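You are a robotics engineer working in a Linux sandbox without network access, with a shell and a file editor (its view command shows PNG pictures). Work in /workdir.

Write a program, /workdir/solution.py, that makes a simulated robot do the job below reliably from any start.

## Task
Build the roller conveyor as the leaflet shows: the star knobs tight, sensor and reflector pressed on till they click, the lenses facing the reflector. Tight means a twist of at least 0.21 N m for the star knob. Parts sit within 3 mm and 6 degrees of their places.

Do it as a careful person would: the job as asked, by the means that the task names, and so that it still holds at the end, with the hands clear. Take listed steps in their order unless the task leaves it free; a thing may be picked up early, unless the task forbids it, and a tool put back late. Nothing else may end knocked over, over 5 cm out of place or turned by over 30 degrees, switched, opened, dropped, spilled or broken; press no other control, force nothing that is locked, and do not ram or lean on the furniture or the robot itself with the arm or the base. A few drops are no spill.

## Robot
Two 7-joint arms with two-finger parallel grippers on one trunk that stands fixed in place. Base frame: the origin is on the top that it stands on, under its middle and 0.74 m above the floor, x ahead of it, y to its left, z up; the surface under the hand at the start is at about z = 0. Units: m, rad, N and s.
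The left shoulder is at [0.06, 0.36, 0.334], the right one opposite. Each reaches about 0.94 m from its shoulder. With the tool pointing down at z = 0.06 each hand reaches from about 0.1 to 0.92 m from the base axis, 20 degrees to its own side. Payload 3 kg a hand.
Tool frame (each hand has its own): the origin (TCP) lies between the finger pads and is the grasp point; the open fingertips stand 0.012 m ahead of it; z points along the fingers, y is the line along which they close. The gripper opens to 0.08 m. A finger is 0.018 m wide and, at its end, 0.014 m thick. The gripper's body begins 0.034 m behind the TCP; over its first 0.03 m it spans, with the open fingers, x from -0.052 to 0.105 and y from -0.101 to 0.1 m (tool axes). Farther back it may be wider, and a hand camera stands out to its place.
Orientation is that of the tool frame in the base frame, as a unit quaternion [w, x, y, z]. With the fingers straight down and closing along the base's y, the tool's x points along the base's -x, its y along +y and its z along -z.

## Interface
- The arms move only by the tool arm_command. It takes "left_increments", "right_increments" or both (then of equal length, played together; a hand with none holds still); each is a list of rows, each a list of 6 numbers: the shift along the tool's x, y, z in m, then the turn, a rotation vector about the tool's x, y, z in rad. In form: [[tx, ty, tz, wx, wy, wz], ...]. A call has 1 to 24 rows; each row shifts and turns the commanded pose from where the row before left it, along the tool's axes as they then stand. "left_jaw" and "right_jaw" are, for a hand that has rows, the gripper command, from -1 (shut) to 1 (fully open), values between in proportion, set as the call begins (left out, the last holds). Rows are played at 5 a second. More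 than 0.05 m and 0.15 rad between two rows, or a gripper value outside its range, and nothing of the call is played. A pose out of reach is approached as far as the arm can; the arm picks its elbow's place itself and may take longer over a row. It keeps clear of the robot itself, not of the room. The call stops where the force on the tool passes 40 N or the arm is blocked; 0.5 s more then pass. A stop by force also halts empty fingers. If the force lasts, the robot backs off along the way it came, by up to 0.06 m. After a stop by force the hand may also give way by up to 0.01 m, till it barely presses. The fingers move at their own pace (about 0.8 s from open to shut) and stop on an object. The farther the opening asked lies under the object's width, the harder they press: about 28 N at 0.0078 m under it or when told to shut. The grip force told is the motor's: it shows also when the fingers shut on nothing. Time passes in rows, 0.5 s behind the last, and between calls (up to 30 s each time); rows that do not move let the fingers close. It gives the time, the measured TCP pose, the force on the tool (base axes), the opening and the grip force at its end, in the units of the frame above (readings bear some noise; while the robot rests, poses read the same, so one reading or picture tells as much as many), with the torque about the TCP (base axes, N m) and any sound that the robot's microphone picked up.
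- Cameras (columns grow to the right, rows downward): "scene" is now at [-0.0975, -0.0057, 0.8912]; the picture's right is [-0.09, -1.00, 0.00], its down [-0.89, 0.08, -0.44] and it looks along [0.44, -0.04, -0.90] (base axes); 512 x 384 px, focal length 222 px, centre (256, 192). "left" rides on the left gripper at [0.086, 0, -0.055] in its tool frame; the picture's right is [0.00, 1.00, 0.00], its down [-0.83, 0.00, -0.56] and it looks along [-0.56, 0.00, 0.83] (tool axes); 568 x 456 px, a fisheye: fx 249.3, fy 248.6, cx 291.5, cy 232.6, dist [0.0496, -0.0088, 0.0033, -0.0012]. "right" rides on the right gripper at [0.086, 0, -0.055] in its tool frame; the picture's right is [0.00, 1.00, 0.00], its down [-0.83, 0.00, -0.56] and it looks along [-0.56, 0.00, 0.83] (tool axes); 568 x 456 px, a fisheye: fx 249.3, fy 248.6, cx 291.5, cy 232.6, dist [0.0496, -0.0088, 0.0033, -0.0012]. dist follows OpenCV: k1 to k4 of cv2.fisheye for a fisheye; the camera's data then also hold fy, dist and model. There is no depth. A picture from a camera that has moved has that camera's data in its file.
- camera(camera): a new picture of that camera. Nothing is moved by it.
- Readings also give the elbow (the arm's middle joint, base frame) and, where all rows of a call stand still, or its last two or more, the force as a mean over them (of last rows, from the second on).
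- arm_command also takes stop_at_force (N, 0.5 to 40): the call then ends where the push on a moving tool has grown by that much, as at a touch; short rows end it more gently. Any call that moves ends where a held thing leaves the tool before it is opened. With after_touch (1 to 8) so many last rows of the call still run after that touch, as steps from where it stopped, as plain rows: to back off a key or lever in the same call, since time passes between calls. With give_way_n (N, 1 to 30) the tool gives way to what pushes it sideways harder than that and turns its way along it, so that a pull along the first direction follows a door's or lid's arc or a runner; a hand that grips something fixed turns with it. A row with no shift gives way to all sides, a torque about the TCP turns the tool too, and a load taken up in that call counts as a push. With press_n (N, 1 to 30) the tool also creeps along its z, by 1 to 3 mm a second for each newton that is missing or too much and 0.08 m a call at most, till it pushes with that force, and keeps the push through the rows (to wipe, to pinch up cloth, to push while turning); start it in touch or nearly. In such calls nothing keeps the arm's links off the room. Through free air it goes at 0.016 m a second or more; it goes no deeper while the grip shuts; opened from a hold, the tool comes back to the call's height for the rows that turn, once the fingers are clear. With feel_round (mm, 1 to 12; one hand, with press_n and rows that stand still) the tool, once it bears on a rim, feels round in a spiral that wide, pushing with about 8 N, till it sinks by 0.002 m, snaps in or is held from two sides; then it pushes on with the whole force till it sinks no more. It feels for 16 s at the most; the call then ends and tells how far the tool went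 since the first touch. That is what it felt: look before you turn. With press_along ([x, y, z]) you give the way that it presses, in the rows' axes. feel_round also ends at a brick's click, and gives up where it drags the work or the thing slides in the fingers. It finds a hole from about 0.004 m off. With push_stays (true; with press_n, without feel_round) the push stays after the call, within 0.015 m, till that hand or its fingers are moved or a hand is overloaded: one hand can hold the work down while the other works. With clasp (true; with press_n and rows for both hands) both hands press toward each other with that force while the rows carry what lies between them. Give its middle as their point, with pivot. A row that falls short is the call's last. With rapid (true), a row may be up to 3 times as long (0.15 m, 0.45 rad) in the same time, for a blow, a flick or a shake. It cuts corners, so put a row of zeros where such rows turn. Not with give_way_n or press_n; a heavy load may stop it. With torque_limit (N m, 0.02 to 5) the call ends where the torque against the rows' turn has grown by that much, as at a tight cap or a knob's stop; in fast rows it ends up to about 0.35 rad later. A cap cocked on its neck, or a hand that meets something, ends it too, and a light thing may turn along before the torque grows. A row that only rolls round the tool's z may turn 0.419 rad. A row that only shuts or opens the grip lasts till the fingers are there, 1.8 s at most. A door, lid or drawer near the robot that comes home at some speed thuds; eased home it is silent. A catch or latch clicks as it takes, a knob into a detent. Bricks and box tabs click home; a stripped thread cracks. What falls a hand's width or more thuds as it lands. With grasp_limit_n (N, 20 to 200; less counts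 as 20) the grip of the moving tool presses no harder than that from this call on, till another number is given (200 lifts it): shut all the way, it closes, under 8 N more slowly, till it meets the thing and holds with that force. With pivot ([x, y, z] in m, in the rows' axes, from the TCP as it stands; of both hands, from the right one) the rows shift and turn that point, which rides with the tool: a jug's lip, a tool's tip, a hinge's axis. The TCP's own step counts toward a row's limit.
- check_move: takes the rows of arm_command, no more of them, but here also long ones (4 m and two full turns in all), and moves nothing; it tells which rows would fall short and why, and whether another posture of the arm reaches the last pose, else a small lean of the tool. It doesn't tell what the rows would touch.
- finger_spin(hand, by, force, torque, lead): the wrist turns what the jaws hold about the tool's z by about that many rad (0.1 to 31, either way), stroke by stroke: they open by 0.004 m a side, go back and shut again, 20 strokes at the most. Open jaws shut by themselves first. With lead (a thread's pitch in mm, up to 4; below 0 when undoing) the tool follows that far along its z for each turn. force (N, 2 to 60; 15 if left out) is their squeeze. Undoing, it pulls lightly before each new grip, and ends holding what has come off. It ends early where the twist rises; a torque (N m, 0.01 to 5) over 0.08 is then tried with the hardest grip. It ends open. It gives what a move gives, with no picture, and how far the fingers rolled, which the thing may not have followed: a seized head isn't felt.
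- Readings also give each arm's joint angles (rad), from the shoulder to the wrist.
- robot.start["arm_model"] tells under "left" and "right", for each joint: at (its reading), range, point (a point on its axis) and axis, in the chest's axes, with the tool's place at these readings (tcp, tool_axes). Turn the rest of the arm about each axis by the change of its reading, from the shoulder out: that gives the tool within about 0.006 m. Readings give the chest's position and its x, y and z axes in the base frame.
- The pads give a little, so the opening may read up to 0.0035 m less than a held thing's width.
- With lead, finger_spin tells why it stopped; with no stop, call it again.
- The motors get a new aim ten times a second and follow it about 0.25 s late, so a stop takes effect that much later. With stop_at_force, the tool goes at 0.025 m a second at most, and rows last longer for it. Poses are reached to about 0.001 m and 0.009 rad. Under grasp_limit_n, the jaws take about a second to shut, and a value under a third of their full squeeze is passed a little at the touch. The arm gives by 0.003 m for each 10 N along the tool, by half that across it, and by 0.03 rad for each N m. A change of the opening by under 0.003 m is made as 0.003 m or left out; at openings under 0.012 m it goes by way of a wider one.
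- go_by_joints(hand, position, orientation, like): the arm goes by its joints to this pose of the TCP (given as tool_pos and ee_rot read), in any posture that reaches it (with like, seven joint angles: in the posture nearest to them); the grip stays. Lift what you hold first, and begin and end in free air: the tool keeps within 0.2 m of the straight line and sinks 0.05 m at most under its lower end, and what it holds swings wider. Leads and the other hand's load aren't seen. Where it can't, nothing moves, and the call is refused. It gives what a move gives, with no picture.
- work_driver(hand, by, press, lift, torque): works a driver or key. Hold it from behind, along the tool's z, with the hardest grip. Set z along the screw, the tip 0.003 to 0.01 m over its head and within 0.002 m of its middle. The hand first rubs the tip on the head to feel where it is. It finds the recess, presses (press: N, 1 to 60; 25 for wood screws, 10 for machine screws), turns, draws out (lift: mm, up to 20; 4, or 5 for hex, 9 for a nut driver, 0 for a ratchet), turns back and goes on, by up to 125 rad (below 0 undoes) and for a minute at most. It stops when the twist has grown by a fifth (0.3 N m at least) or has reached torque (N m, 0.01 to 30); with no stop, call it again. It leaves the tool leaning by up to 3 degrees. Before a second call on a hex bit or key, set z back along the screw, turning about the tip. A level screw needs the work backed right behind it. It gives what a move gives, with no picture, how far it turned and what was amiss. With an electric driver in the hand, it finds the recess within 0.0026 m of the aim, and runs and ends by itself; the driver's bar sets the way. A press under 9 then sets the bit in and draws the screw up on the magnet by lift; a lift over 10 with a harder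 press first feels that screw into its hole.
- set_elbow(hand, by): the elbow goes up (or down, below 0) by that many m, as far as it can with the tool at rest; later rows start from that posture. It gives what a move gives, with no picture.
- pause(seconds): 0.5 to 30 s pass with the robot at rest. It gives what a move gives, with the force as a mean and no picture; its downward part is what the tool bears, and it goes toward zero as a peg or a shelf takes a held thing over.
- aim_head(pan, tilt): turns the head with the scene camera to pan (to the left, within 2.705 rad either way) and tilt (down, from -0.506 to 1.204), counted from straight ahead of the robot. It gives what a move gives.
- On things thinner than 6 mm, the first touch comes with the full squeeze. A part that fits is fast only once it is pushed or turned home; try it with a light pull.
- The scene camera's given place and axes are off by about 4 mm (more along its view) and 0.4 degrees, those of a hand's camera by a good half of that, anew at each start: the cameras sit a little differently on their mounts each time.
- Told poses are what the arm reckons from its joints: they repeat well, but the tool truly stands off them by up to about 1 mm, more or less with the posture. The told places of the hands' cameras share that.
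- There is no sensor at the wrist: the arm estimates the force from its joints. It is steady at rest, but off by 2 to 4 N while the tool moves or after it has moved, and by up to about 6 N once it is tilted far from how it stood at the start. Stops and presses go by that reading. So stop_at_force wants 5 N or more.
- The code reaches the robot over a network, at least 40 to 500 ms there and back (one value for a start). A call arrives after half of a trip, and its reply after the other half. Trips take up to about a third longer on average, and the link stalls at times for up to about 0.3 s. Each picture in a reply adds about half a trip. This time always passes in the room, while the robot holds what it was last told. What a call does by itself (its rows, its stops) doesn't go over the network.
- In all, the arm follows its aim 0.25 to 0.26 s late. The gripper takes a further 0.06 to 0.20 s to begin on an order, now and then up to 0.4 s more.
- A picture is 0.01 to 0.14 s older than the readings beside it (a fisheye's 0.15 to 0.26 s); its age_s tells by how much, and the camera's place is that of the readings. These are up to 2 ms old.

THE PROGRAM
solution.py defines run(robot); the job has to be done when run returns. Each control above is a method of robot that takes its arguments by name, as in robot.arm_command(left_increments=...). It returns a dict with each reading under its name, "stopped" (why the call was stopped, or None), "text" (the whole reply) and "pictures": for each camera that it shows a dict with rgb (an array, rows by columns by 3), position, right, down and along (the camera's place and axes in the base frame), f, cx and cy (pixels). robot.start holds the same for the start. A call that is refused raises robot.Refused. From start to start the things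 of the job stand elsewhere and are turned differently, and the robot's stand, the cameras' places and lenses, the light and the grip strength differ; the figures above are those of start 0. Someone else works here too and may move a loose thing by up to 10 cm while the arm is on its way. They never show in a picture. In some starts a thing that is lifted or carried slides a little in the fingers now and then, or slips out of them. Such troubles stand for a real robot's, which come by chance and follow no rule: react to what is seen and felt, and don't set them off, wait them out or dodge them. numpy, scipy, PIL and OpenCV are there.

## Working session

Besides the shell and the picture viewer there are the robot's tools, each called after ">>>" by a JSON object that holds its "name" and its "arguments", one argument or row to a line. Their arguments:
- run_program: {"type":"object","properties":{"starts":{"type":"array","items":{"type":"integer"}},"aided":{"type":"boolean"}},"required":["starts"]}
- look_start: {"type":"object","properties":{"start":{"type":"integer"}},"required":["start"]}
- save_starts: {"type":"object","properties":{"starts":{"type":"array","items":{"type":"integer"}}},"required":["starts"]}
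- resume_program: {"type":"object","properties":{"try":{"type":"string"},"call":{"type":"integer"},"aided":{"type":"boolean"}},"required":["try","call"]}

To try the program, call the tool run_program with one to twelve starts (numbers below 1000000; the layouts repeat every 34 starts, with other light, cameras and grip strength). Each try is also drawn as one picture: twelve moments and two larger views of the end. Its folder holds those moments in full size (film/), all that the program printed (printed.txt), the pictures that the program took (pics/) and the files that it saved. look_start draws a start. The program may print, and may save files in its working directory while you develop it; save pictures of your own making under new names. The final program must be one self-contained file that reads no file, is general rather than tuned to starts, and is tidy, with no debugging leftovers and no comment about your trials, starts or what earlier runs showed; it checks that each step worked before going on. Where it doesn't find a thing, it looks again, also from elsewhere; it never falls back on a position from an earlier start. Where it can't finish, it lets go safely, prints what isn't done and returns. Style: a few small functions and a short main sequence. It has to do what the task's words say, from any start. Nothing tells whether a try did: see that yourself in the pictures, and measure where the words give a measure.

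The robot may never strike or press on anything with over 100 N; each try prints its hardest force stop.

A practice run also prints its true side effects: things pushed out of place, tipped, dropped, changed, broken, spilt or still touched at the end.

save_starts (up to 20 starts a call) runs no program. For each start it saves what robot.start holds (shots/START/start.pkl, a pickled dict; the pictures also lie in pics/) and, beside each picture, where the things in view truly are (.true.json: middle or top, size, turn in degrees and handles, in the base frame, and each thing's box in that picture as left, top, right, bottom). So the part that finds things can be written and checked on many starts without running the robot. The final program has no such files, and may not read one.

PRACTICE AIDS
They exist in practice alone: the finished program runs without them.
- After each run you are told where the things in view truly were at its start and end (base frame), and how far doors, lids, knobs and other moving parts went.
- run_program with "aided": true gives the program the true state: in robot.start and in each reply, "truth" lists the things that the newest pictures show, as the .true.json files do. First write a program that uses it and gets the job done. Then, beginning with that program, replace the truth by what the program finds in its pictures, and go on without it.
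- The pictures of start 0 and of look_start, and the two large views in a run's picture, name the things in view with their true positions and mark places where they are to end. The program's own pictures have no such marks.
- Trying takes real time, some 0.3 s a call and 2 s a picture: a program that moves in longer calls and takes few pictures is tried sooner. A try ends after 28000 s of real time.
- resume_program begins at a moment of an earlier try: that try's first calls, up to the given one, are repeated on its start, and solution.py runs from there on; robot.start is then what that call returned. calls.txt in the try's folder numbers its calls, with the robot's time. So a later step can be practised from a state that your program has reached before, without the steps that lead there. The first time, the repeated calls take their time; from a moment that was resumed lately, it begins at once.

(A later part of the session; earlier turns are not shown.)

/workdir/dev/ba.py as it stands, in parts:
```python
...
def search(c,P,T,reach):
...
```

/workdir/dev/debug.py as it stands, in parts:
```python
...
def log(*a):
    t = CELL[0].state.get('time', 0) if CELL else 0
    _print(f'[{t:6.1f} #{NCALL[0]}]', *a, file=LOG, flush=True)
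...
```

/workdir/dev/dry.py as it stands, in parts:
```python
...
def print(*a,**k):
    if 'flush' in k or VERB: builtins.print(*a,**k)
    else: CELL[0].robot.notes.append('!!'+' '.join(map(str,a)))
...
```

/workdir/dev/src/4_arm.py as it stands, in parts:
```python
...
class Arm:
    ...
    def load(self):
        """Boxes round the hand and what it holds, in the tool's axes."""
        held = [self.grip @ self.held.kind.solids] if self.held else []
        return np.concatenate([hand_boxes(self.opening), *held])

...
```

```bash
cd /workdir; cat dev/lg.sh; ls runs/030_start49 | head -20; dev/lg.sh 030_start49 98 125 200; echo; dev/lg.sh 030_start55 203 222 200
```

```text
#!/bin/bash
# lg.sh run from to : compact log between call numbers
awk -v a=$2 -v b=$3 '{ if (match($0,/#[0-9]+\]/)) n=substr($0,RSTART+1,RLENGTH-2)+0; if (n>=a && n<=b) print }' /workdir/runs/$1/log.txt | sed -E 's/^\[ *[0-9.]+ //; s/arm_command/cmd/; s/ +/ /g; s/stopped in row ([0-9]+) \([a-z]+ hand\): /STOP\1 /; s/the force on the tool changed by as much as was asked/touch/; s/; the commanded pose is now the measured one//; s/\{\}//; s/stop_at_force/saf/; s/'"'"'//g' | cut -c1-${4:-200}
calls.txt
film
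film.png
log.txt
pics
printed.txt
shots.pkl
snaps.pkl
solution.py
state.pkl
#98] look left 18
#98] fit reflector [18] [-0.02 0.13 0.34][-0.02 0.07 -0.06] 0.82 ERR [0.2 1. 0.3] yaw 0.1 tilt 0.1/0
#98] fit reflector [17, 18] [ 0.12 -0.06 0.54][ 0.04 0.23 -0.08] 0.84 ERR [0.4 1. 0.5] yaw 0.0 tilt 0.2/0
#99] cmd left 2 {saf: 12} [296.4 381.3 32.4] F [0.5 1.7 2.4] T 0.04 w 0.0315 
#100] cmd left 1 {left_jaw: -1.0} [296.3 381.2 32.2] F [0.4 1.6 2.4] T 0.04 w 0.0196 
#101] cmd left 4  [296.5 381.5 82.2] F [ 0.7 0.5 -1.2] T -0.1 w 0.0196 
#102] look left 19
#102] fit reflector [19] [ 0.02 0.36 -0.01][-0. -0. 0.03] 0.69 ERR [ 0.5 -0.1 1.2] yaw 0.3 tilt 0.3/0
#102] fit reflector [19] [-0.39 0.41 -0.99][-0.12 -0.45 0.04] 0.73 ERR [ 0.1 -0. 0.2] yaw 0.3 tilt 0.3/0
#104] cmd left 4  [296.4 381.8 200.1] F [ 0.7 0.7 -1.4] T -0.03 w 0.0196 
#105] go_by_joints left 0  [ 330.3 -104. 200.5] F [ 2.6 -0.6 -1.2] T 0.12 w 0.0196 {like: array([ 1.13, 0.11, -0.02, 2.35, -0.88, 0.62, -1.31]), off: 0.0}
#107] cmd left 3  [ 331.1 -103.1 150.3] F [ 2.1 -2.4 -0.1] T 0.24 w 0.0196 
#109] cmd left 3  [ 330.9 -102.8 199.8] F [ 3. -1.9 -2.1] T 0.09 w 0.0196 
#110] go_by_joints left 0  [499.7 168.3 197.4] F [10.3 18.4 -1.2] T 0.39 w 0.0 stopped (left hand): the held thing left the tool {heard: thud, like: array([-0.17, -0.08, -0.18, 2.5 , -0.2 , 1.23, -0.2
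#110] PRINT reflector the left hand was held up: stopped (left hand): the held thing left the tool
#111] cmd left 1  [493.9 156.2 198.1] F [1.4 0.3 1.2] T 0.15 w 0.0 
#113] cmd left 20  [380.8 352. 280.2] F [ 1.2 -0.5 0.6] T 0.06 w 0.0 
#114] cmd left 2 {saf: 12} [380.4 359.7 280.2] F [ 1. -1.6 1.1] T 0.03 w 0.0 
#115] look left 20
#117] cmd left 13  [420.2 40.3 238.8] F [ 0.2 -0.2 0.9] T 0.09 w 0.0 
#118] look left 21
#120] cmd left 24  [358.2 720.4 380.1] F [ 1.3 -1.7 -0.9] T 0.08 w 0.0 
#122] cmd right 17  [ 379.4 -279.6 280.9] F [0.8 0.5 0.4] T 0.1 w 0.0315 
#123] look right 22
#125] cmd right 13  [418.8 40. 239.8] F [0. 0.6 0. ] T 0.06 w 0.0315 

#203] look right 32
#203] fit reflector [32] [-1.15 -0.06 0.46][-0.24 0.05 -0.16] 0.77 ERR [-1.1 0.6 0.5] yaw -0.0 tilt 0.2/0
#204] cmd right 2  [ 558.8 -391. 59.7] F [-0.3 0.9 0.5] T 0.24 w 0.0323 
#205] look right 33
#205] fit reflector [33] [ 0.18 -0.11 0.21][ 0.11 -0.16 -0.22] 0.75 ERR [-0.9 0.4 0.2] yaw -0.3 tilt 0.2/0
#205] fit reflector [32, 33] [-0.11 0.05 0.38][-0.09 -0.11 0.14] 0.75 ERR [-1.1 0.5 0.4] yaw -0.1 tilt 0.1/0
#206] cmd right 2 {saf: 12} [ 559.2 -391.3 31.1] F [0.9 1. 1.2] T -0.01 w 0.0323 
#207] cmd right 1 {right_jaw: -1.0} [ 559.2 -391.4 31.3] F [1.1 0.9 1.4] T -0.01 w 0.0195 
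#208] cmd right 4  [ 558.8 -391.2 80.6] F [ 1. 0.4 -0.2] T 0.03 w 0.0195 
#209] look right 34
#209] fit reflector [34] [ 0.48 0.15 -0. ][-0.01 0. 0.04] 0.73 ERR [-0.7 -0.1 -0.4] yaw 0.0 tilt 0.2/0
#209] fit reflector [34] [-0.05 0.1 -1.36][-0.23 -0.54 -0.03] 0.70 ERR [-1.3 -0.1 -1.8] yaw -0.0 tilt 0.5/0
#211] cmd right 14  [ 329.6 -103.9 149.3] F [ 2.2 -1.3 0.1] T 0.14 w 0.0195 
#213] cmd right 14  [ 560.6 -390.8 74.4] F [ 1.2 0.5 -0.2] T -0.17 w 0.0 STOP14 the held thing left the tool {heard: thud, q: array([-0.17, 0.35, 0.1 , 2.39, -0.09, 0.4 , 0.01])}
#213] PRINT reflector the right hand was held up: STOP14 the held thing left the tool
#214] cmd right 2  [ 560.4 -390.2 150.5] F [ 2.2 1.6 -0.5] T -0.06 w 0.0 
#216] cmd right 12  [ 380.1 -280.5 280.7] F [ 1.8 -0.7 -0.3] T -0.17 w 0.0 
#217] look right 35
#219] cmd right 13  [419.6 41.2 239.6] F [ 2.2 0.4 -0.4] T 0.01 w 0.0 
#220] look right 36
#222] cmd right 24  [ 360. -720.6 379.9] F [ 1.3 0.3 -0.1] T -0.06 w 0.0 
```

```bash
cd /workdir; dev/lg.sh 030_start35 290 303 220; echo; dev/lg.sh 030_start52 290 303 220; echo; dev/lg.sh 030_start52 80 92 220
```

```text
#290] cmd right 1 {right_jaw: -1.0} [ 529.8 -389.6 30.9] F [-0.8 0.2 0.1] T 0.0 w 0.0193 
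#291] cmd right 4  [ 530.3 -389.8 80.4] F [ 0.2 -0.2 -0.8] T -0.22 w 0.0192 
#292] look right 43
#292] fit light sensor [43] [-0.19 -0.26 -0.01][-0. 0. -0.02] 0.60 ERR [0.4 0.6 0.4] yaw -0.1 tilt 0.6/0
#292] fit light sensor [43] [-1.08 -0.24 -0.65][-0.19 0.06 0.05] 0.61 ERR [-0.5 0.6 -0.2] yaw -0.1 tilt 0.5/0
#294] cmd right 12  [ 482.1 -103.2 151.8] F [-0.1 -0.7 -0.5] T -0.01 w 0.0192 
#296] cmd right 12  [ 530.3 -391.4 105.9] F [-0.2 -0.6 -0.9] T -0.04 w 0.0 STOP11 the held thing left the tool {heard: thud, q: array([-0.01, 0.21, -0.05, 2.5 , 0.03, 0.44, -0.09])}
#297] cmd right 7 {saf: 12} [ 529.9 -390.3 70.9] F [0.2 0.1 0.5] T 0.16 w 0.0 
#298] cmd right 1  [ 529.7 -390.4 47.8] F [-0.4 -0.9 3.3] T 0.05 w 0.0 STOP1 the force on the tool passed its limit at 40 N (the readings are from after the stop) {q: array([-0.02, 0.37, -0.03, 2.47, 0.05, 0.3 , -0.11])}
#298] PRINT light sensor the right hand was held up: STOP1 the force on the tool passed its limit at 40 N (the readings are from after the stop)
#299] cmd right 3  [ 529.4 -390.6 149. ] F [-0.2 -0.2 -1.1] T -0.09 w 0.0 
#301] cmd right 11  [ 379.4 -280.2 279. ] F [ 0. 0.9 -0.4] T 0.13 w 0.0 
#302] look right 44

#290] cmd left 2  [360.7 -41.2 200.1] F [-3. 0.7 -1.5] T -0.14 w 0.0187 
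#291] REFUSED go_by_joints was refused: it found no way there; nothing moved [0.36 0.36 0.2 ] [ 0.42 -0.28 -0.27 2.71 2.79 -0.38 -2.69]
#294] cmd left 2  [360.7 -41.2 200.1] F [-2.9 0.8 -1.6] T -0.14 w 0.0187 
#295] go_by_joints left 0  [349.7 510.5 199.8] F [-1.3 2.4 0.8] T 0.02 w 0.0187 {like: array([-1.25, -0.91, 1.2 , 2.96, 0.81, 0.7 , 0.7 ]), off: 0.04}
#297] cmd left 5  [349.6 511. 69.9] F [-0.7 1. -0.3] T 0.01 w 0.0187 
#298] cmd left 1  [349.5 512.4 45.4] F [-2.7 1.7 1.5] T 0.02 w 0.019 STOP1 the force on the tool passed its limit at 40 N (the readings are from after the stop) {q: array([-2.45, -0.43, 2.45, 2.89, 0.88, -0.1 , 0.75])}
#298] PRINT reflector the left hand was held up: STOP1 the force on the tool passed its limit at 40 N (the readings are from after the stop)
#299] cmd left 1 {saf: 12} [349.3 512.1 85. ] F [-2.8 3.4 0.1] T -0.29 w 0.019 
#301] cmd left 4  [349.5 511.9 200.3] F [-0.9 1.8 -0.1] T -0.07 w 0.019 
#302] go_by_joints left 0  [350.3 508.8 199.8] F [ 1.2 -0.5 0.2] T 0.17 w 0.019 {like: array([-0.88, -0.36, 0.3 , 2.78, 0.48, 0.96, -2.51]), off: 0.05}

#80] REFUSED go_by_joints was refused: it found no way there; nothing moved [ 0.44 -0.45 0.2 ] [ 0.41 -0.11 -0.58 2.51 -0.26 1.05 -0.33]
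#81] REFUSED go_by_joints was refused: it found no way there; nothing moved [ 0.42 -0.32 0.28] [ 0.24 -0.28 -0.08 2.47 -0.09 1.3 -0.14]
#83] REFUSED go_by_joints was refused: it found no way there; nothing moved [ 0.38 -0.45 0.2 ] [-0.23 -0.31 -0.16 2.75 0.26 0.95 0.67]
#84] REFUSED go_by_joints was refused: it found no way there; nothing moved [ 0.38 -0.45 0.2 ] [-0.68 -0.32 0.3 2.74 0.42 0.99 0.54]
#85] REFUSED go_by_joints was refused: it found no way there; nothing moved [ 0.38 -0.45 0.2 ] [ 0.11 -0.35 -0.52 2.76 0.12 0.93 0.78]
#86] REFUSED go_by_joints was refused: it found no way there; nothing moved [ 0.38 -0.31 0.2 ] [-0.29 -0.41 0.31 2.84 0.58 0.91 0.81]
#87] PRINT light sensor there is no free spot for the light sensor
#88] cmd right 1 {saf: 12} [ 363.6 -353.9 240.1] F [-0.9 2.9 -2.1] T -0.05 w 0.0194 
#89] REFUSED go_by_joints was refused: it found no way there; nothing moved [ 0.44 -0.34 0.2 ] [-0.04 -0.09 0.14 2.51 -0.08 1.07 -0.2 ]
#90] REFUSED go_by_joints was refused: it found no way there; nothing moved [ 0.44 -0.34 0.28] [ 0.28 -0.23 -0.18 2.42 -0.12 1.29 -0.17]
#91] REFUSED go_by_joints was refused: it found no way there; nothing moved [ 0.47 -0.48 0.2 ] [ 0.43 0. -0.65 2.4 -0.21 1.05 -0.43]
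#92] REFUSED go_by_joints was refused: it found no way there; nothing moved [ 0.44 -0.34 0.36] [-0.05 -0.31 0.14 2.28 -0.05 1.5 -0.25]
```

```bash
cd /workdir; for d in runs/02[1-9]_* runs/030_*; do [ -f $d/log.txt ] || continue; awk -v d=$(basename $d) '/STEP/{step=$0; sub(/.*STEP /,"",step); n++} /left the tool/ && !/PRINT/ {line=$0; gsub(/ +/," ",line); sub(/\{q:.*/,"",line); sub(/, (q|like):.*/,"",line); print d, "step" n, step, "|", substr(line,1,75)}' $d/log.txt; done | cut -c1-150; echo; dev/lg.sh 030_start52 70 82 230
```

```text
023_start27 step9 near side guide | [ 329.9 #218] arm_command right 4 {} [262.9 -42.3 73. ] F [-2.1 0.4 -0.9] T
026_start34 step14 star knob 3 | [1342.4 #622] arm_command left 4 {} [ 315.5 -274.7 78.6] F [ 0. 1.3 -2.1] T
026_start34 step15 star knob 3 | [1434.8 #662] arm_command left 4 {} [ 316.2 -272.8 77.3] F [ 0.8 0.4 -0.2] 
026_start34 step16 star knob 3 | [1531.8 #701] arm_command left 4 {} [ 313.4 -274.7 80.6] F [ 1. 1.7 -2.3] T
026_start35 step4 steel roller 3 | [ 193.7 #124] arm_command left 4 {} [518.9 404.6 76.4] F [-0.6 -1.8 2.8] T 
026_start35 step17 end stop | [1355.3 #729] arm_command left 4 {} [ 118.9 -176.8 87.5] F [-0.8 0. 0.5] T 
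026_start46 step4 steel roller 3 | [ 178.2 #118] arm_command left 4 {} [497.8 261.5 77.8] F [-2.2 -0.5 1.1] T 
026_start46 step5 steel roller 3 | [ 245.5 #156] arm_command left 20 {} [497.3 259. 138.8] F [-2.8 0.1 2.4] T 
026_start46 step18 end stop | [1227.4 #703] arm_command left 18 {} [ 247.1 -267.3 119.2] F [-4.3 -1.3 1.9
028_start0 step  | [ 107.1 #63] arm_command left 7 {} [ 330.2 -283.4 41. ] F [-1.5 0.6 -1.4] T
029_start102 step11 star knob 1 | [ 722.5 #469] arm_command left 6 {} [352.8 97.6 198.7] F [-0.3 -0.1 0.7] T 
029_start48 step12 star knob 3 | [ 681.1 #430] arm_command left 2 {} [479.9 -45.5 125.8] F [ 0.7 -1.4 -1.3] 
029_start49 step3 steel roller 1 | [ 246.9 #119] arm_command left 4 {} [439.9 332.6 73.2] F [ 1.2 -1.1 -0.2] T
029_start52 step5 steel roller 4 | [ 231.3 #131] arm_command right 4 {} [ 527.4 -310.2 78.2] F [-0.5 -0.6 -0.7
029_start52 step8 steel roller 6 | [ 369.6 #199] arm_command right 4 {} [ 528. -309.1 76.7] F [ 0.1 1.1 -1.2] 
029_start52 step11 near side guide | [ 526.9 #270] arm_command right 4 {} [254.9 17.7 72.9] F [-0.8 2.4 -2.6] T 
029_start55 step7 steel roller 6 | [ 289.6 #187] arm_command right 4 {} [ 419.5 -313.5 75.7] F [-0.3 0.9 -2.4]
030_start35 step11 light sensor | [ 492.3 #296] arm_command right 12 {} [ 530.3 -391.4 105.9] F [-0.2 -0.6 -0
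030_start49 step3 reflector | [ 224.8 #110] go_by_joints left 0 {} [499.7 168.3 197.4] F [10.3 18.4 -1.2]
030_start55 step8 reflector | [ 349.7 #213] arm_command right 14 {} [ 560.6 -390.8 74.4] F [ 1.2 0.5 -0.2

#70] REFUSED go_by_joints was refused: it found no way there; nothing moved [ 0.38 -0.45 0.2 ] [-0.48 -0.28 0.29 2.7 -0.12 1.01 -0.47]
#71] REFUSED go_by_joints was refused: it found no way there; nothing moved [ 0.38 -0.32 0.2 ] [ 0.69 -0.31 -0.54 2.69 -0.23 1.08 0.01]
#73] REFUSED go_by_joints was refused: it found no way there; nothing moved [ 0.41 -0.48 0.2 ] [-0.12 -0.16 -0.14 2.59 -0.25 1.02 -0.43]
#74] REFUSED go_by_joints was refused: it found no way there; nothing moved [ 0.41 -0.48 0.2 ] [-0.47 -0.16 0.22 2.59 -0.19 1.01 -0.48]
#75] REFUSED go_by_joints was refused: it found no way there; nothing moved [ 0.41 -0.48 0.2 ] [ 0.3 -0.18 -0.56 2.58 -0.33 1.04 -0.36]
#76] REFUSED go_by_joints was refused: it found no way there; nothing moved [ 0.4 -0.34 0.2 ] [ 0.71 -0.26 -0.61 2.63 -0.25 1.08 -0.05]
#78] REFUSED go_by_joints was refused: it found no way there; nothing moved [ 0.44 -0.45 0.2 ] [-0.05 -0.09 -0.12 2.51 -0.21 1.04 -0.37]
#79] REFUSED go_by_joints was refused: it found no way there; nothing moved [ 0.44 -0.45 0.2 ] [-0.41 -0.1 0.24 2.51 -0.17 1.03 -0.4 ]
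#80] REFUSED go_by_joints was refused: it found no way there; nothing moved [ 0.44 -0.45 0.2 ] [ 0.41 -0.11 -0.58 2.51 -0.26 1.05 -0.33]
#81] REFUSED go_by_joints was refused: it found no way there; nothing moved [ 0.42 -0.32 0.28] [ 0.24 -0.28 -0.08 2.47 -0.09 1.3 -0.14]
```

```bash
cd /workdir; dev/lg.sh 030_start52 52 70 250 | grep -v "fit "; dev/lg.sh 030_start52 93 125 200 | grep -v "fit " | cut -c1-170 | tail -n 16; cat dev/debug.py | head -90
```

```text
#53] cmd right 4  [ 364.7 -353.6 91.2] F [-0.7 0.9 -0.3] T 0.06 w 0.0323 
#54] look right 11
#55] cmd right 2  [ 363.7 -354.3 60.2] F [-1.5 0.3 -1.5] T 0.07 w 0.0323 
#56] look right 12
#57] cmd right 2 {saf: 12} [ 363.9 -354.1 31.9] F [-1.1 1.1 -1.4] T 0.16 w 0.0323 
#58] cmd right 1 {right_jaw: -1.0} [ 363.8 -354. 32. ] F [-1.2 0.9 -1.4] T 0.16 w 0.0194 
#59] cmd right 4  [ 363.8 -354.1 81.6] F [ 0.8 1.8 -0.8] T 0.0 w 0.0194 
#60] look right 13
#62] cmd right 4  [ 363.8 -353.5 199.9] F [-0.3 0.8 -1.7] T -0.02 w 0.0194 
#63] REFUSED go_by_joints was refused: it found no way there; nothing moved [ 0.48 -0.1 0.2 ] [ 0.52 0.18 -0.03 2.15 0.19 1.12 0.38]
#64] REFUSED go_by_joints was refused: it found no way there; nothing moved [ 0.48 -0.1 0.2 ] [0.17 0.19 0.33 2.15 0.12 1.11 0.44]
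#65] REFUSED go_by_joints was refused: it found no way there; nothing moved [ 0.48 -0.1 0.2 ] [ 0.93 0.21 -0.45 2.15 0.27 1.14 0.32]
#66] REFUSED go_by_joints was refused: it found no way there; nothing moved [ 0.48 -0.1 0.36] [0.32 0.01 0.16 1.95 0.16 1.5 0.45]
#68] REFUSED go_by_joints was refused: it found no way there; nothing moved [ 0.38 -0.45 0.2 ] [ 0.25 -0.29 -0.46 2.69 -0.34 1.05 -0.29]
#69] REFUSED go_by_joints was refused: it found no way there; nothing moved [ 0.38 -0.45 0.2 ] [-0.1 -0.27 -0.09 2.7 -0.23 1.03 -0.38]
#70] REFUSED go_by_joints was refused: it found no way there; nothing moved [ 0.38 -0.45 0.2 ] [-0.48 -0.28 0.29 2.7 -0.12 1.01 -0.47]
#104] REFUSED go_by_joints was refused: it found no way there; nothing moved [ 0.4 -0.34 0.2 ] [-0.31 -0.33 0.27 2.77 0.53 0.91 0.79]
#106] REFUSED go_by_joints was refused: it found no way there; nothing moved [ 0.43 -0.2 0.2 ] [ 0.32 -0.04 0.07 2.45 0.02 1.09 0.04]
#107] REFUSED go_by_joints was refused: it found no way there; nothing moved [ 0.43 -0.2 0.2 ] [-0.09 -0.05 0.48 2.45 0.04 1.09 0.02]
#108] REFUSED go_by_joints was refused: it found no way there; nothing moved [ 0.46 -0.36 0.2 ] [ 0.57 -0.05 -0.52 2.45 -0.14 1.08 -0.21]
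#109] REFUSED go_by_joints was refused: it found no way there; nothing moved [ 0.43 -0.2 0.36] [ 0.3 -0.25 0.08 2.22 0.03 1.51 0.03]
#111] cmd right 6 {saf: 8} [ 368.2 -248.3 31.9] F [-1.3 1.6 0.6] T 0.06 w 0.0194 STOP6 touch 
#112] cmd right 1 {right_jaw: -0.31499999999999995} [ 368.2 -248.3 31.8] F [-1. 1.5 -0.2] T 0.06 w 0.0275 
#113] cmd right 3  [ 368.5 -248.1 149.7] F [ 0.2 2. -2.3] T -0.02 w 0.0275 
#115] cmd right 3  [ 368.6 -247.6 200.4] F [-1.4 0.3 -0.8] T -0.05 w 0.0275 
#116] go_by_joints right 0  [ 379.8 -195.8 279.9] F [-1. 0.9 -1.9] T 0.33 w 0.0275 {like: array([ 0.32, -0.28, 0.07, 2.48, 0.17, 1.33, 0.31]), off: 0.01}
#118] cmd right 4  [ 380.3 -279.9 280.3] F [-0.7 -1.4 -0.9] T 0.03 w 0.0275 
#119] look right 14
#121] cmd right 13  [420.1 39.9 239.5] F [-0.8 -2.7 -0.7] T 0.02 w 0.0275 
#122] look right 15
#124] cmd right 24  [ 360. -720. 379.7] F [-2. -0.6 -1.5] T 0.23 w 0.0275 
#125] cmd right 2  [ 360.3 -719.6 379.8] F [-2.2 -0.6 -1.5] T 0.23 w 0.0275 


# ---- development logging
import pickle, time, traceback
np.set_printoptions(precision=2, suppress=True, linewidth=220)
LOG = open('log.txt', 'w'); SHOTS = []; CELL = []; NCALL = [0]
def log(*a):
    t = CELL[0].state.get('time', 0) if CELL else 0
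    _print(f'[{t:6.1f} #{NCALL[0]}]', *a, file=LOG, flush=True)
def show(P): 
    return f'{P[:3,3]*1000}{Rotation.from_matrix(P[:3,:3]).as_rotvec()/DEG}'
def dshow(A, B):
    d = difference(A, B); return f'{d[:3]*1000}{d[3:]/DEG}'
_init = Cell.__init__
def _i(self, robot):
    _init(self, robot); CELL[:] = [self]
Cell.__init__ = _i
_ir = Arm.verdict
def _r(self, w):
    NCALL[0] += 1; r = _ir(self, w)
    if 'every row' not in r: log('check', show(w[-1]), r.split('short:')[-1][:200])
    return r
Arm.verdict = _r
_do = Cell.do
def _d(self, control, **kw):
    NCALL[0] += 1
    try: r = _do(self, control, **kw)
    except NoWay as e: log('REFUSED', str(e)[:260], np.array(kw.get('position', [])), np.array(kw.get('like', []))); raise
    side = kw.get('hand') or ('left' if 'left_increments' in kw else 'right')
    opts = {k: v for k, v in kw.items() if 'increments' not in k and k not in ('like', 'position', 'orientation', 'press_along', 'hand')}
    known = ('stops so far', 'time', 'left_', 'right_', 'chest', 'head', 'stopped', 'text', 'pictures', 'truth')
    extra = {k: v for k, v in r.items() if not k.startswith(known) and 'joints allow' not in k and k != 'stops so far'}
    SNAP[NCALL[0]] = snapshot()
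    if control == 'go_by_joints': extra['like'] = np.array(kw['like']); extra['off'] = float(round(abs(extra['like'] - r[side + '_joint angles']).max(), 2))
    if r['stopped'] and 'asked' not in r['stopped']: extra['q'] = np.array(r[side + '_joint angles'])
    log(control, side, len(kw.get(side + '_increments', [])), opts, np.array(r[side + '_tool_pos']) * 1000, 'F', np.array(r[side + '_force']), 'T', r[side + '_ft_torque'][2], 'w', r[side + '_width'], (r['stopped'] or '').replace('; the commanded pose now lies on the row\'s line, as far along as the tool got', ''), extra or '')
    return r
Cell.do = _d
_look = Arm.look
def _l(self):
    robot = self.cell.robot; got = []
    class Spy:
        def camera(s, **k):
            got.append(robot.camera(**k)); return got[0]
    self.cell.robot = Spy()
    try: v = _look(self)
    finally: self.cell.robot = robot
    NCALL[0] += 1; v.n = len(SHOTS); tr = got[0].get('truth')
    if isinstance(tr, dict): tr = tr.get('things', tr)
    SHOTS.append(dict(truth=tr, name=self.name, call=NCALL[0], pic={k: x for k, x in v.lens.items() if k != 'rgb'}, tool=self.pose, mount=self.mount, width=float(self.reading('width')), fits=[]))
    log('look', self.name, v.n); return v
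Arm.look = _l
SNAP = {}
KINDS = [FRAME, LEAFLET, *RACKS, *STOCK]
def snapshot():
    c = CELL[0]
    ix = lambda t: None if t is None else c.things.index(t) if t in c.things else None
    return dict(things=[(KINDS.index(t.kind), {k: v for k, v in vars(t).items() if k != 'kind'}) for t in c.things], model=c.robot.start['arm_model'], state={k: v for k, v in c.state.items() if k.startswith(('left_', 'right_')) },
                arms=[{k: (ix(v) if k == 'held' else v) for k, v in vars(a).items() if k in ('aim', 'agreed', 'opening', 'held', 'grip', 'mount', 'parked', 'solids', 'links')} for a in c.arms])
def restore(robot, folder, call):
    snaps = pickle.load(open(f'/workdir/runs/{folder}/snaps.pkl', 'rb')); s = snaps[min(k for k in snaps if k > call) if call + 1 in snaps and False else max(k for k in snaps if k <= call)]
    robot.start.setdefault('arm_model', s['model'])
    robot.start['pictures'] = pickle.load(open('/workdir/shots/0/start.pkl', 'rb'))['pictures']
    c = Cell(robot); NCALL[0] = call
    for k, v in s['things']:
        t = Thing(KINDS[k], v['pose']); vars(t).update(v); c.things.append(t)
    c.frame, c.leaflet = [next(t for t in c.things if t.kind is k) for k in (FRAME, LEAFLET)]
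    for a, v in zip(c.arms, s['arms']):
        vars(a).update(v); a.held = None if v['held'] is None else c.things[v['held']]; a.aim = a.pose
    return c
QUIET = []
_find = Cell.find
def _f(self, kind, views, *a, **k):
    QUIET.append(1)
    try: r = _find(self, kind, views, *a, **k)
    finally: QUIET.pop()
    log('find', kind.name, [v.n for v in views], [show(p) for p in r]); return r
Cell.find = _f
_fit = fit
def true_error(kind, place, truth):
    c = [t for t in truth or [] if t['name'] == kind.name]
    if not c: return ''
    t = min(c, key=lambda t: norm(place[:3, 3] - t['centre']))
    err = (place[:3, 3] - t['centre']) * 1000
    return f"ERR {np.round(err @ place[:3, :3], 1)} yaw {(heading(place) / DEG - t['yaw'] + 15) % 30 - 15:.1f} tilt {np.arccos(min(1, abs(place[2, 2]))) / DEG:.1f}/{t['tilt']}"
def fit(views, kind, start, spread, blockers, *a, **k):
    r = _fit(views, kind, start, spread, blockers, *a, **k); start = start[0]
    if len(views) <= 3 and not QUIET:
        log('   fit', kind.name, [v.n for v in views], dshow(start, r[0]), f'{r[1]:.2f}', true_error(kind, r[0], SHOTS[views[-1].n]['truth']))
        for v in views: SHOTS[v.n]['fits'].append((kind.name, start, r[0], r[1], np.float32(blockers), spread))
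```

```bash
cd /workdir; cat dev/redo.py; dev/lg.sh 030_start52 44 53 250 | grep -v "fit "; python3 - <<'E'
import pickle, numpy as np
np.set_printoptions(precision=2, suppress=True)
s=pickle.load(open('/workdir/runs/030_start52/snaps.pkl','rb'))
for k in (47,48,49,50,51,52,53,59,62,88,113,115,116):
    if k in s: print(k, np.array(s[k]['state']['right_joint angles']), np.array(s[k]['state']['right_ee_rot']))
print(np.array(s[62]['model']['right']['range']).T)
E
grep -c REFUSED runs/029_*/log.txt runs/030_*/log.txt | tr '\n' ' '
```

```text
"""exec me: offline cell from a run's snapshot. cell = redo(run, call)"""
import sys; sys.argv=['x','-']
exec(open('/workdir/dev/dry.py').read().split('for s in map(int')[0])
P=builtins.print
np.set_printoptions(precision=2,suppress=True,linewidth=200)
KINDS=[FRAME,LEAFLET,*RACKS,*STOCK]
def redo(run,call,seed=None,since=None):
    global W
    snaps=pickle.load(open(f'/workdir/runs/{run}/snaps.pkl','rb')); s=snaps[max(k for k in snaps if k<=call)]
    n=int(run.split('start')[1])%34; W=world(n); R=Fake(n); R.start['arm_model']=s['model']; c=Cell(R)
    for k,v in s['things']:
        t=Thing(KINDS[k],v['pose']); vars(t).update(v); c.things.append(t)
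    c.frame,c.leaflet=[next(t for t in c.things if t.kind is k) for k in (FRAME,LEAFLET)]
    for a,v in zip(c.arms,s['arms']):
        vars(a).update(v); a.held=None if v['held'] is None else c.things[v['held']]
    if 'state' in s: R.st.update(s['state']); c.state=R.st
    else:
        for i,a in enumerate(c.arms):
            if a.parked: c.state=R.put(a,a.entries([a.aim])[0][0] if a.entries([a.aim]) else a.postures(a.aim)[0])
            elif seed is not None:
                aims=[snaps[k]['arms'][i]['aim'] for k in sorted(snaps) if since<k<=call]
                c.state=R.put(a,a.track(np.array([seed],float),line(aims,.02,.1))[0,-1])
    for a in c.arms: a.aim=a.pose
    return c
#44] cmd left 12  [497.4 42.9 369.8] F [-0.2 1.6 -1.9] T -0.18 w 0.0799 
#45] look left 10
#45] find leaflet [10] [[564.03 19.26 6.56][ 0.11 -0.1 3.61]]
#45] find rack [0, 1, 5, 6] [[475.53 385.92 12.81][ 0.04 -0.06 60.38]]
#45] find rack [0, 1, 5, 6] [[ 481.83 -301.84 11.79][ 0.11 -0.16 79.53]]
#45] find drive roller [0, 1, 5, 6] [[455.58 397.84 21.94][-0.02 0.02 60.53]]
#45] find steel roller [0, 1, 5, 6] [[ 527.67 -309.37 20.51][ 0.05 -0.07 79.71], [ 482.17 -302.59 20.1 ][-0.05 0.07 79.79], [494.6 375.22 20.46][ 0.01 -0.01 60.71], [ 437.28 -292.46 20.14][-0.05 0.06 80.04], [415.42 420.13 20.65][ 0.04 -0.11 60.37], 
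#45] find side guide [0, 1, 5, 6] [[184.08 109.97 9.07][ 0.09 0.08 97.83], [256.98 33.04 8.99][ 0.35 0.13 85.84]]
#45] find star knob [0, 1, 5, 6] [[286.24 350.65 13. ][ 0. -0.03 39.16], [148.6 -83.57 12.3 ][-0.05 -0.03 64.42], [286.4 247.97 13.6 ][-0.04 -0.09 14.97], [ 285.47 -262.57 11.63][-0.05 -0.02 16.81]]
#45] find light sensor [0, 1, 5, 6] [[ 364.17 -353.27 18.34][-0.05 0.1 20.48]]
#45] find reflector [0, 1, 5, 6] [[240.51 422.52 20.18][ 0.23 -0.12 151.27]]
#45] find end stop [0, 1, 5, 6] [[ 213.47 -268.45 23.2 ][-0.04 -0.29 97.58]]
#45] STEP light sensor
#47] cmd left 21  [360.5 720.8 379.5] F [-0.3 -0.5 -0.2] T 0.18 w 0.0799 
#48] cmd right 1 {right_jaw: -0.19999999999999996} [ 360.5 -719.6 379.9] F [-2.3 0.2 -2.2] T -0.01 w 0.0323 
#50] cmd right 12  [ 371.1 -288.2 379.4] F [-0.6 -0.4 0. ] T 0.15 w 0.0323 
#51] go_by_joints right 0  [ 364.1 -353.1 200.1] F [-1.3 1.6 -1.3] T 0.02 w 0.0323 {like: array([ 1.15, -0.53, -0.92, 2.76, 2.3 , -0.51, 0.59]), off: 0.01}
#53] cmd right 4  [ 364.7 -353.6 91.2] F [-0.7 0.9 -0.3] T 0.06 w 0.0323 
47 [-1.14 -0.28  0.24  2.24  0.07  1.17 -0.23] [-0.    0.34  0.94  0.  ]
48 [-1.14 -0.28  0.24  2.24  0.07  1.17 -0.23] [-0.    0.34  0.94  0.  ]
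50 [-0.65 -1.01  0.67  2.59  0.55  1.47  0.38] [ 0.    0.34  0.94 -0.  ]
51 [ 1.15 -0.53 -0.92  2.76  2.31 -0.5   0.57] [-0.03  0.97  0.18  0.17]
53 [ 1.3   0.01 -1.08  2.83  2.22  0.08  0.8 ] [-0.03  0.97  0.18  0.17]
59 [ 1.33  0.09 -1.1   2.84  2.23  0.15  0.84] [-0.03  0.97  0.17  0.17]
62 [ 1.06 -0.47 -0.86  2.74  2.42 -0.46  0.46] [-0.03  0.97  0.17  0.17]
88 [ 0.93 -0.51 -0.75  2.66  2.6  -0.57  0.26] [-0.03  0.97  0.17  0.17]
113 [ 1.3  -0.12 -0.73  2.71  2.43 -0.23  0.88] [-0.03  0.97  0.17  0.17]
115 [ 1.32 -0.29 -0.74  2.67  2.44 -0.43  0.83] [-0.03  0.97  0.17  0.17]
116 [ 0.33 -0.28  0.06  2.48  0.17  1.33  0.32] [-0.2   0.    0.98  0.  ]
[[-2.86 -1.73 -2.86  0.1  -2.86 -0.58 -3.65]
 [ 2.86  1.73  2.86  3.04  2.86  3.12  2.08]]
runs/029_start102/log.txt:0 runs/029_start47/log.txt:0 runs/029_start48/log.txt:0 runs/029_start49/log.txt:0 runs/029_start50/log.txt:0 runs/029_start51/log.txt:0 runs/029_start52/log.txt:14 runs/029_start53/log.txt:0 runs/029_start54/log.txt:0 runs/029_start55/log.txt:1 runs/029_start56/log.txt:0 runs/029_start74/log.txt:0 runs/030_start35/log.txt:0 runs/030_start46/log.txt:1 runs/030_start49/log.txt:0 runs/030_start52/log.txt:40 runs/030_start55/log.txt:0 
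```

```bash
cd /workdir; python3 - <<'E'
import re,glob
for f in sorted(glob.glob('runs/0[23][0-9]_*/log.txt')):
    if f<'runs/026': continue
    step=''
    out=[]
    for l in open(f):
        if 'STEP' in l: step=l.split('STEP')[1].strip()
        m=re.search(r"#(\d+)\] go_by_joints (\w+) .*?\[([-\d. ]+)\] F.* w ([\d.]+).*like': array\(\[([^\]]*)\]",l)
        if m:
            q=[float(x) for x in m.group(5).split(',')]
            if abs(q[4])>1.4: out.append(f"#{m.group(1)} {step} {m.group(2)[0]} w{m.group(4)} q5 {q[4]} q6 {q[5]}")
    if out: print(f[5:-8], ' | '.join(out))
E
grep -n "REFUSED" runs/029_start52/log.txt | sed -n '1p;14p' | cut -c1-200; tail -n 4 /tmp/dry/a.txt /tmp/dry/b.txt | cut -c1-250
```

```text
026_start36 #459 star knob 3 l w0.0355 q5 -2.67 q6 -0.51 | #460 star knob 3 l w0.0355 q5 -2.19 q6 -0.5
029_start52 #648 light sensor r w0.032 q5 2.38 q6 -0.44 | #664 light sensor r w0.0194 q5 2.57 q6 -0.43
029_start74 #520 star knob 4 l w0.0276 q5 1.56 q6 0.51
030_start52 #51 light sensor r w0.0323 q5 2.3 q6 -0.51 | #169 reflector l w0.0194 q5 -1.41 q6 0.91
030_start55 #59 light sensor l w0.0195 q5 1.67 q6 0.1
821:[1339.8 #660] REFUSED go_by_joints was refused: it found no way there; nothing moved [ 0.48 -0.1   0.2 ] [ 0.02 -0.02  0.51  2.57 -0.53  0.33  1.01]
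904:[1438.4 #729] REFUSED go_by_joints was refused: it found no way there; nothing moved [ 0.33 -0.1   0.2 ] [0.6  0.54 0.24 1.75 0.54 1.58 0.65]
==> /tmp/dry/a.txt <==
26 ok sim553s real51s calls264 push0 !!star knob 4: no loose star knob is to be seen | !!Stopped: gave up on the star knob 4. Not done: star knob 4, light sensor,
28 ok sim674s real56s calls323 push0 reflector[256 444] l yaw-16 tilt[ 0 45] off[ 3. 21.] slide[0 0] room24.0 2s
30 ok sim708s real130s calls352 push0 knob[347 259] l yaw73 tilt[ 0 30] off[ 0. 14.] slide[0 0] room6.9 35s | setdown[590 480] | knob[157 292] r yaw132 tilt[  0 -38] off[ 1. 17.] slide[0 0] room5.8 21s | setdown[ 380 -450] | reflector[223 340] l yaw-
32 ok sim680s real60s calls327 push0 sensor[ 293 -390] r yaw15 tilt[ 0 45] off[-3. 21.] slide[0 0] room17.7 2s

==> /tmp/dry/b.txt <==
27 ok sim746s real80s calls364 push0 roller[513 295] l yaw84 tilt[0 0] off[0. 4.] slide[0 0] room2.0 0s | nochoice light sensor 1s | sensor[ 183 -384] r yaw-23 tilt[ 0 65] off[-4. 20.] slide[0 0] room5.7 1s | stop[ 228 -376] r yaw-86 tilt[-6 65] off[
29 ok sim659s real56s calls329 push0 setdown[380 510] | sensor[ 287 -300] r yaw-11 tilt[ 0 45] off[-3. 21.] slide[0 0] room6.9 3s | reflector[297 375] l yaw-19 tilt[ 0 45] off[ 3. 21.] slide[0 0] room16.1 3s
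31 ok sim705s real82s calls341 push0 knob[169 306] r yaw172 tilt[  0 -38] off[-1. 17.] slide[0 0] room5.8 22s | setdown[ 410 -270] | reflector[262 399] l yaw33 tilt[ 0 45] off[ 3. 21.] slide[0 0] room7.5 2s
33 ok sim697s real73s calls335 push0 reflector[279 433] l yaw-24 tilt[ 0 45] off[ 3. 21.] slide[0 0] room22.9 3s
```

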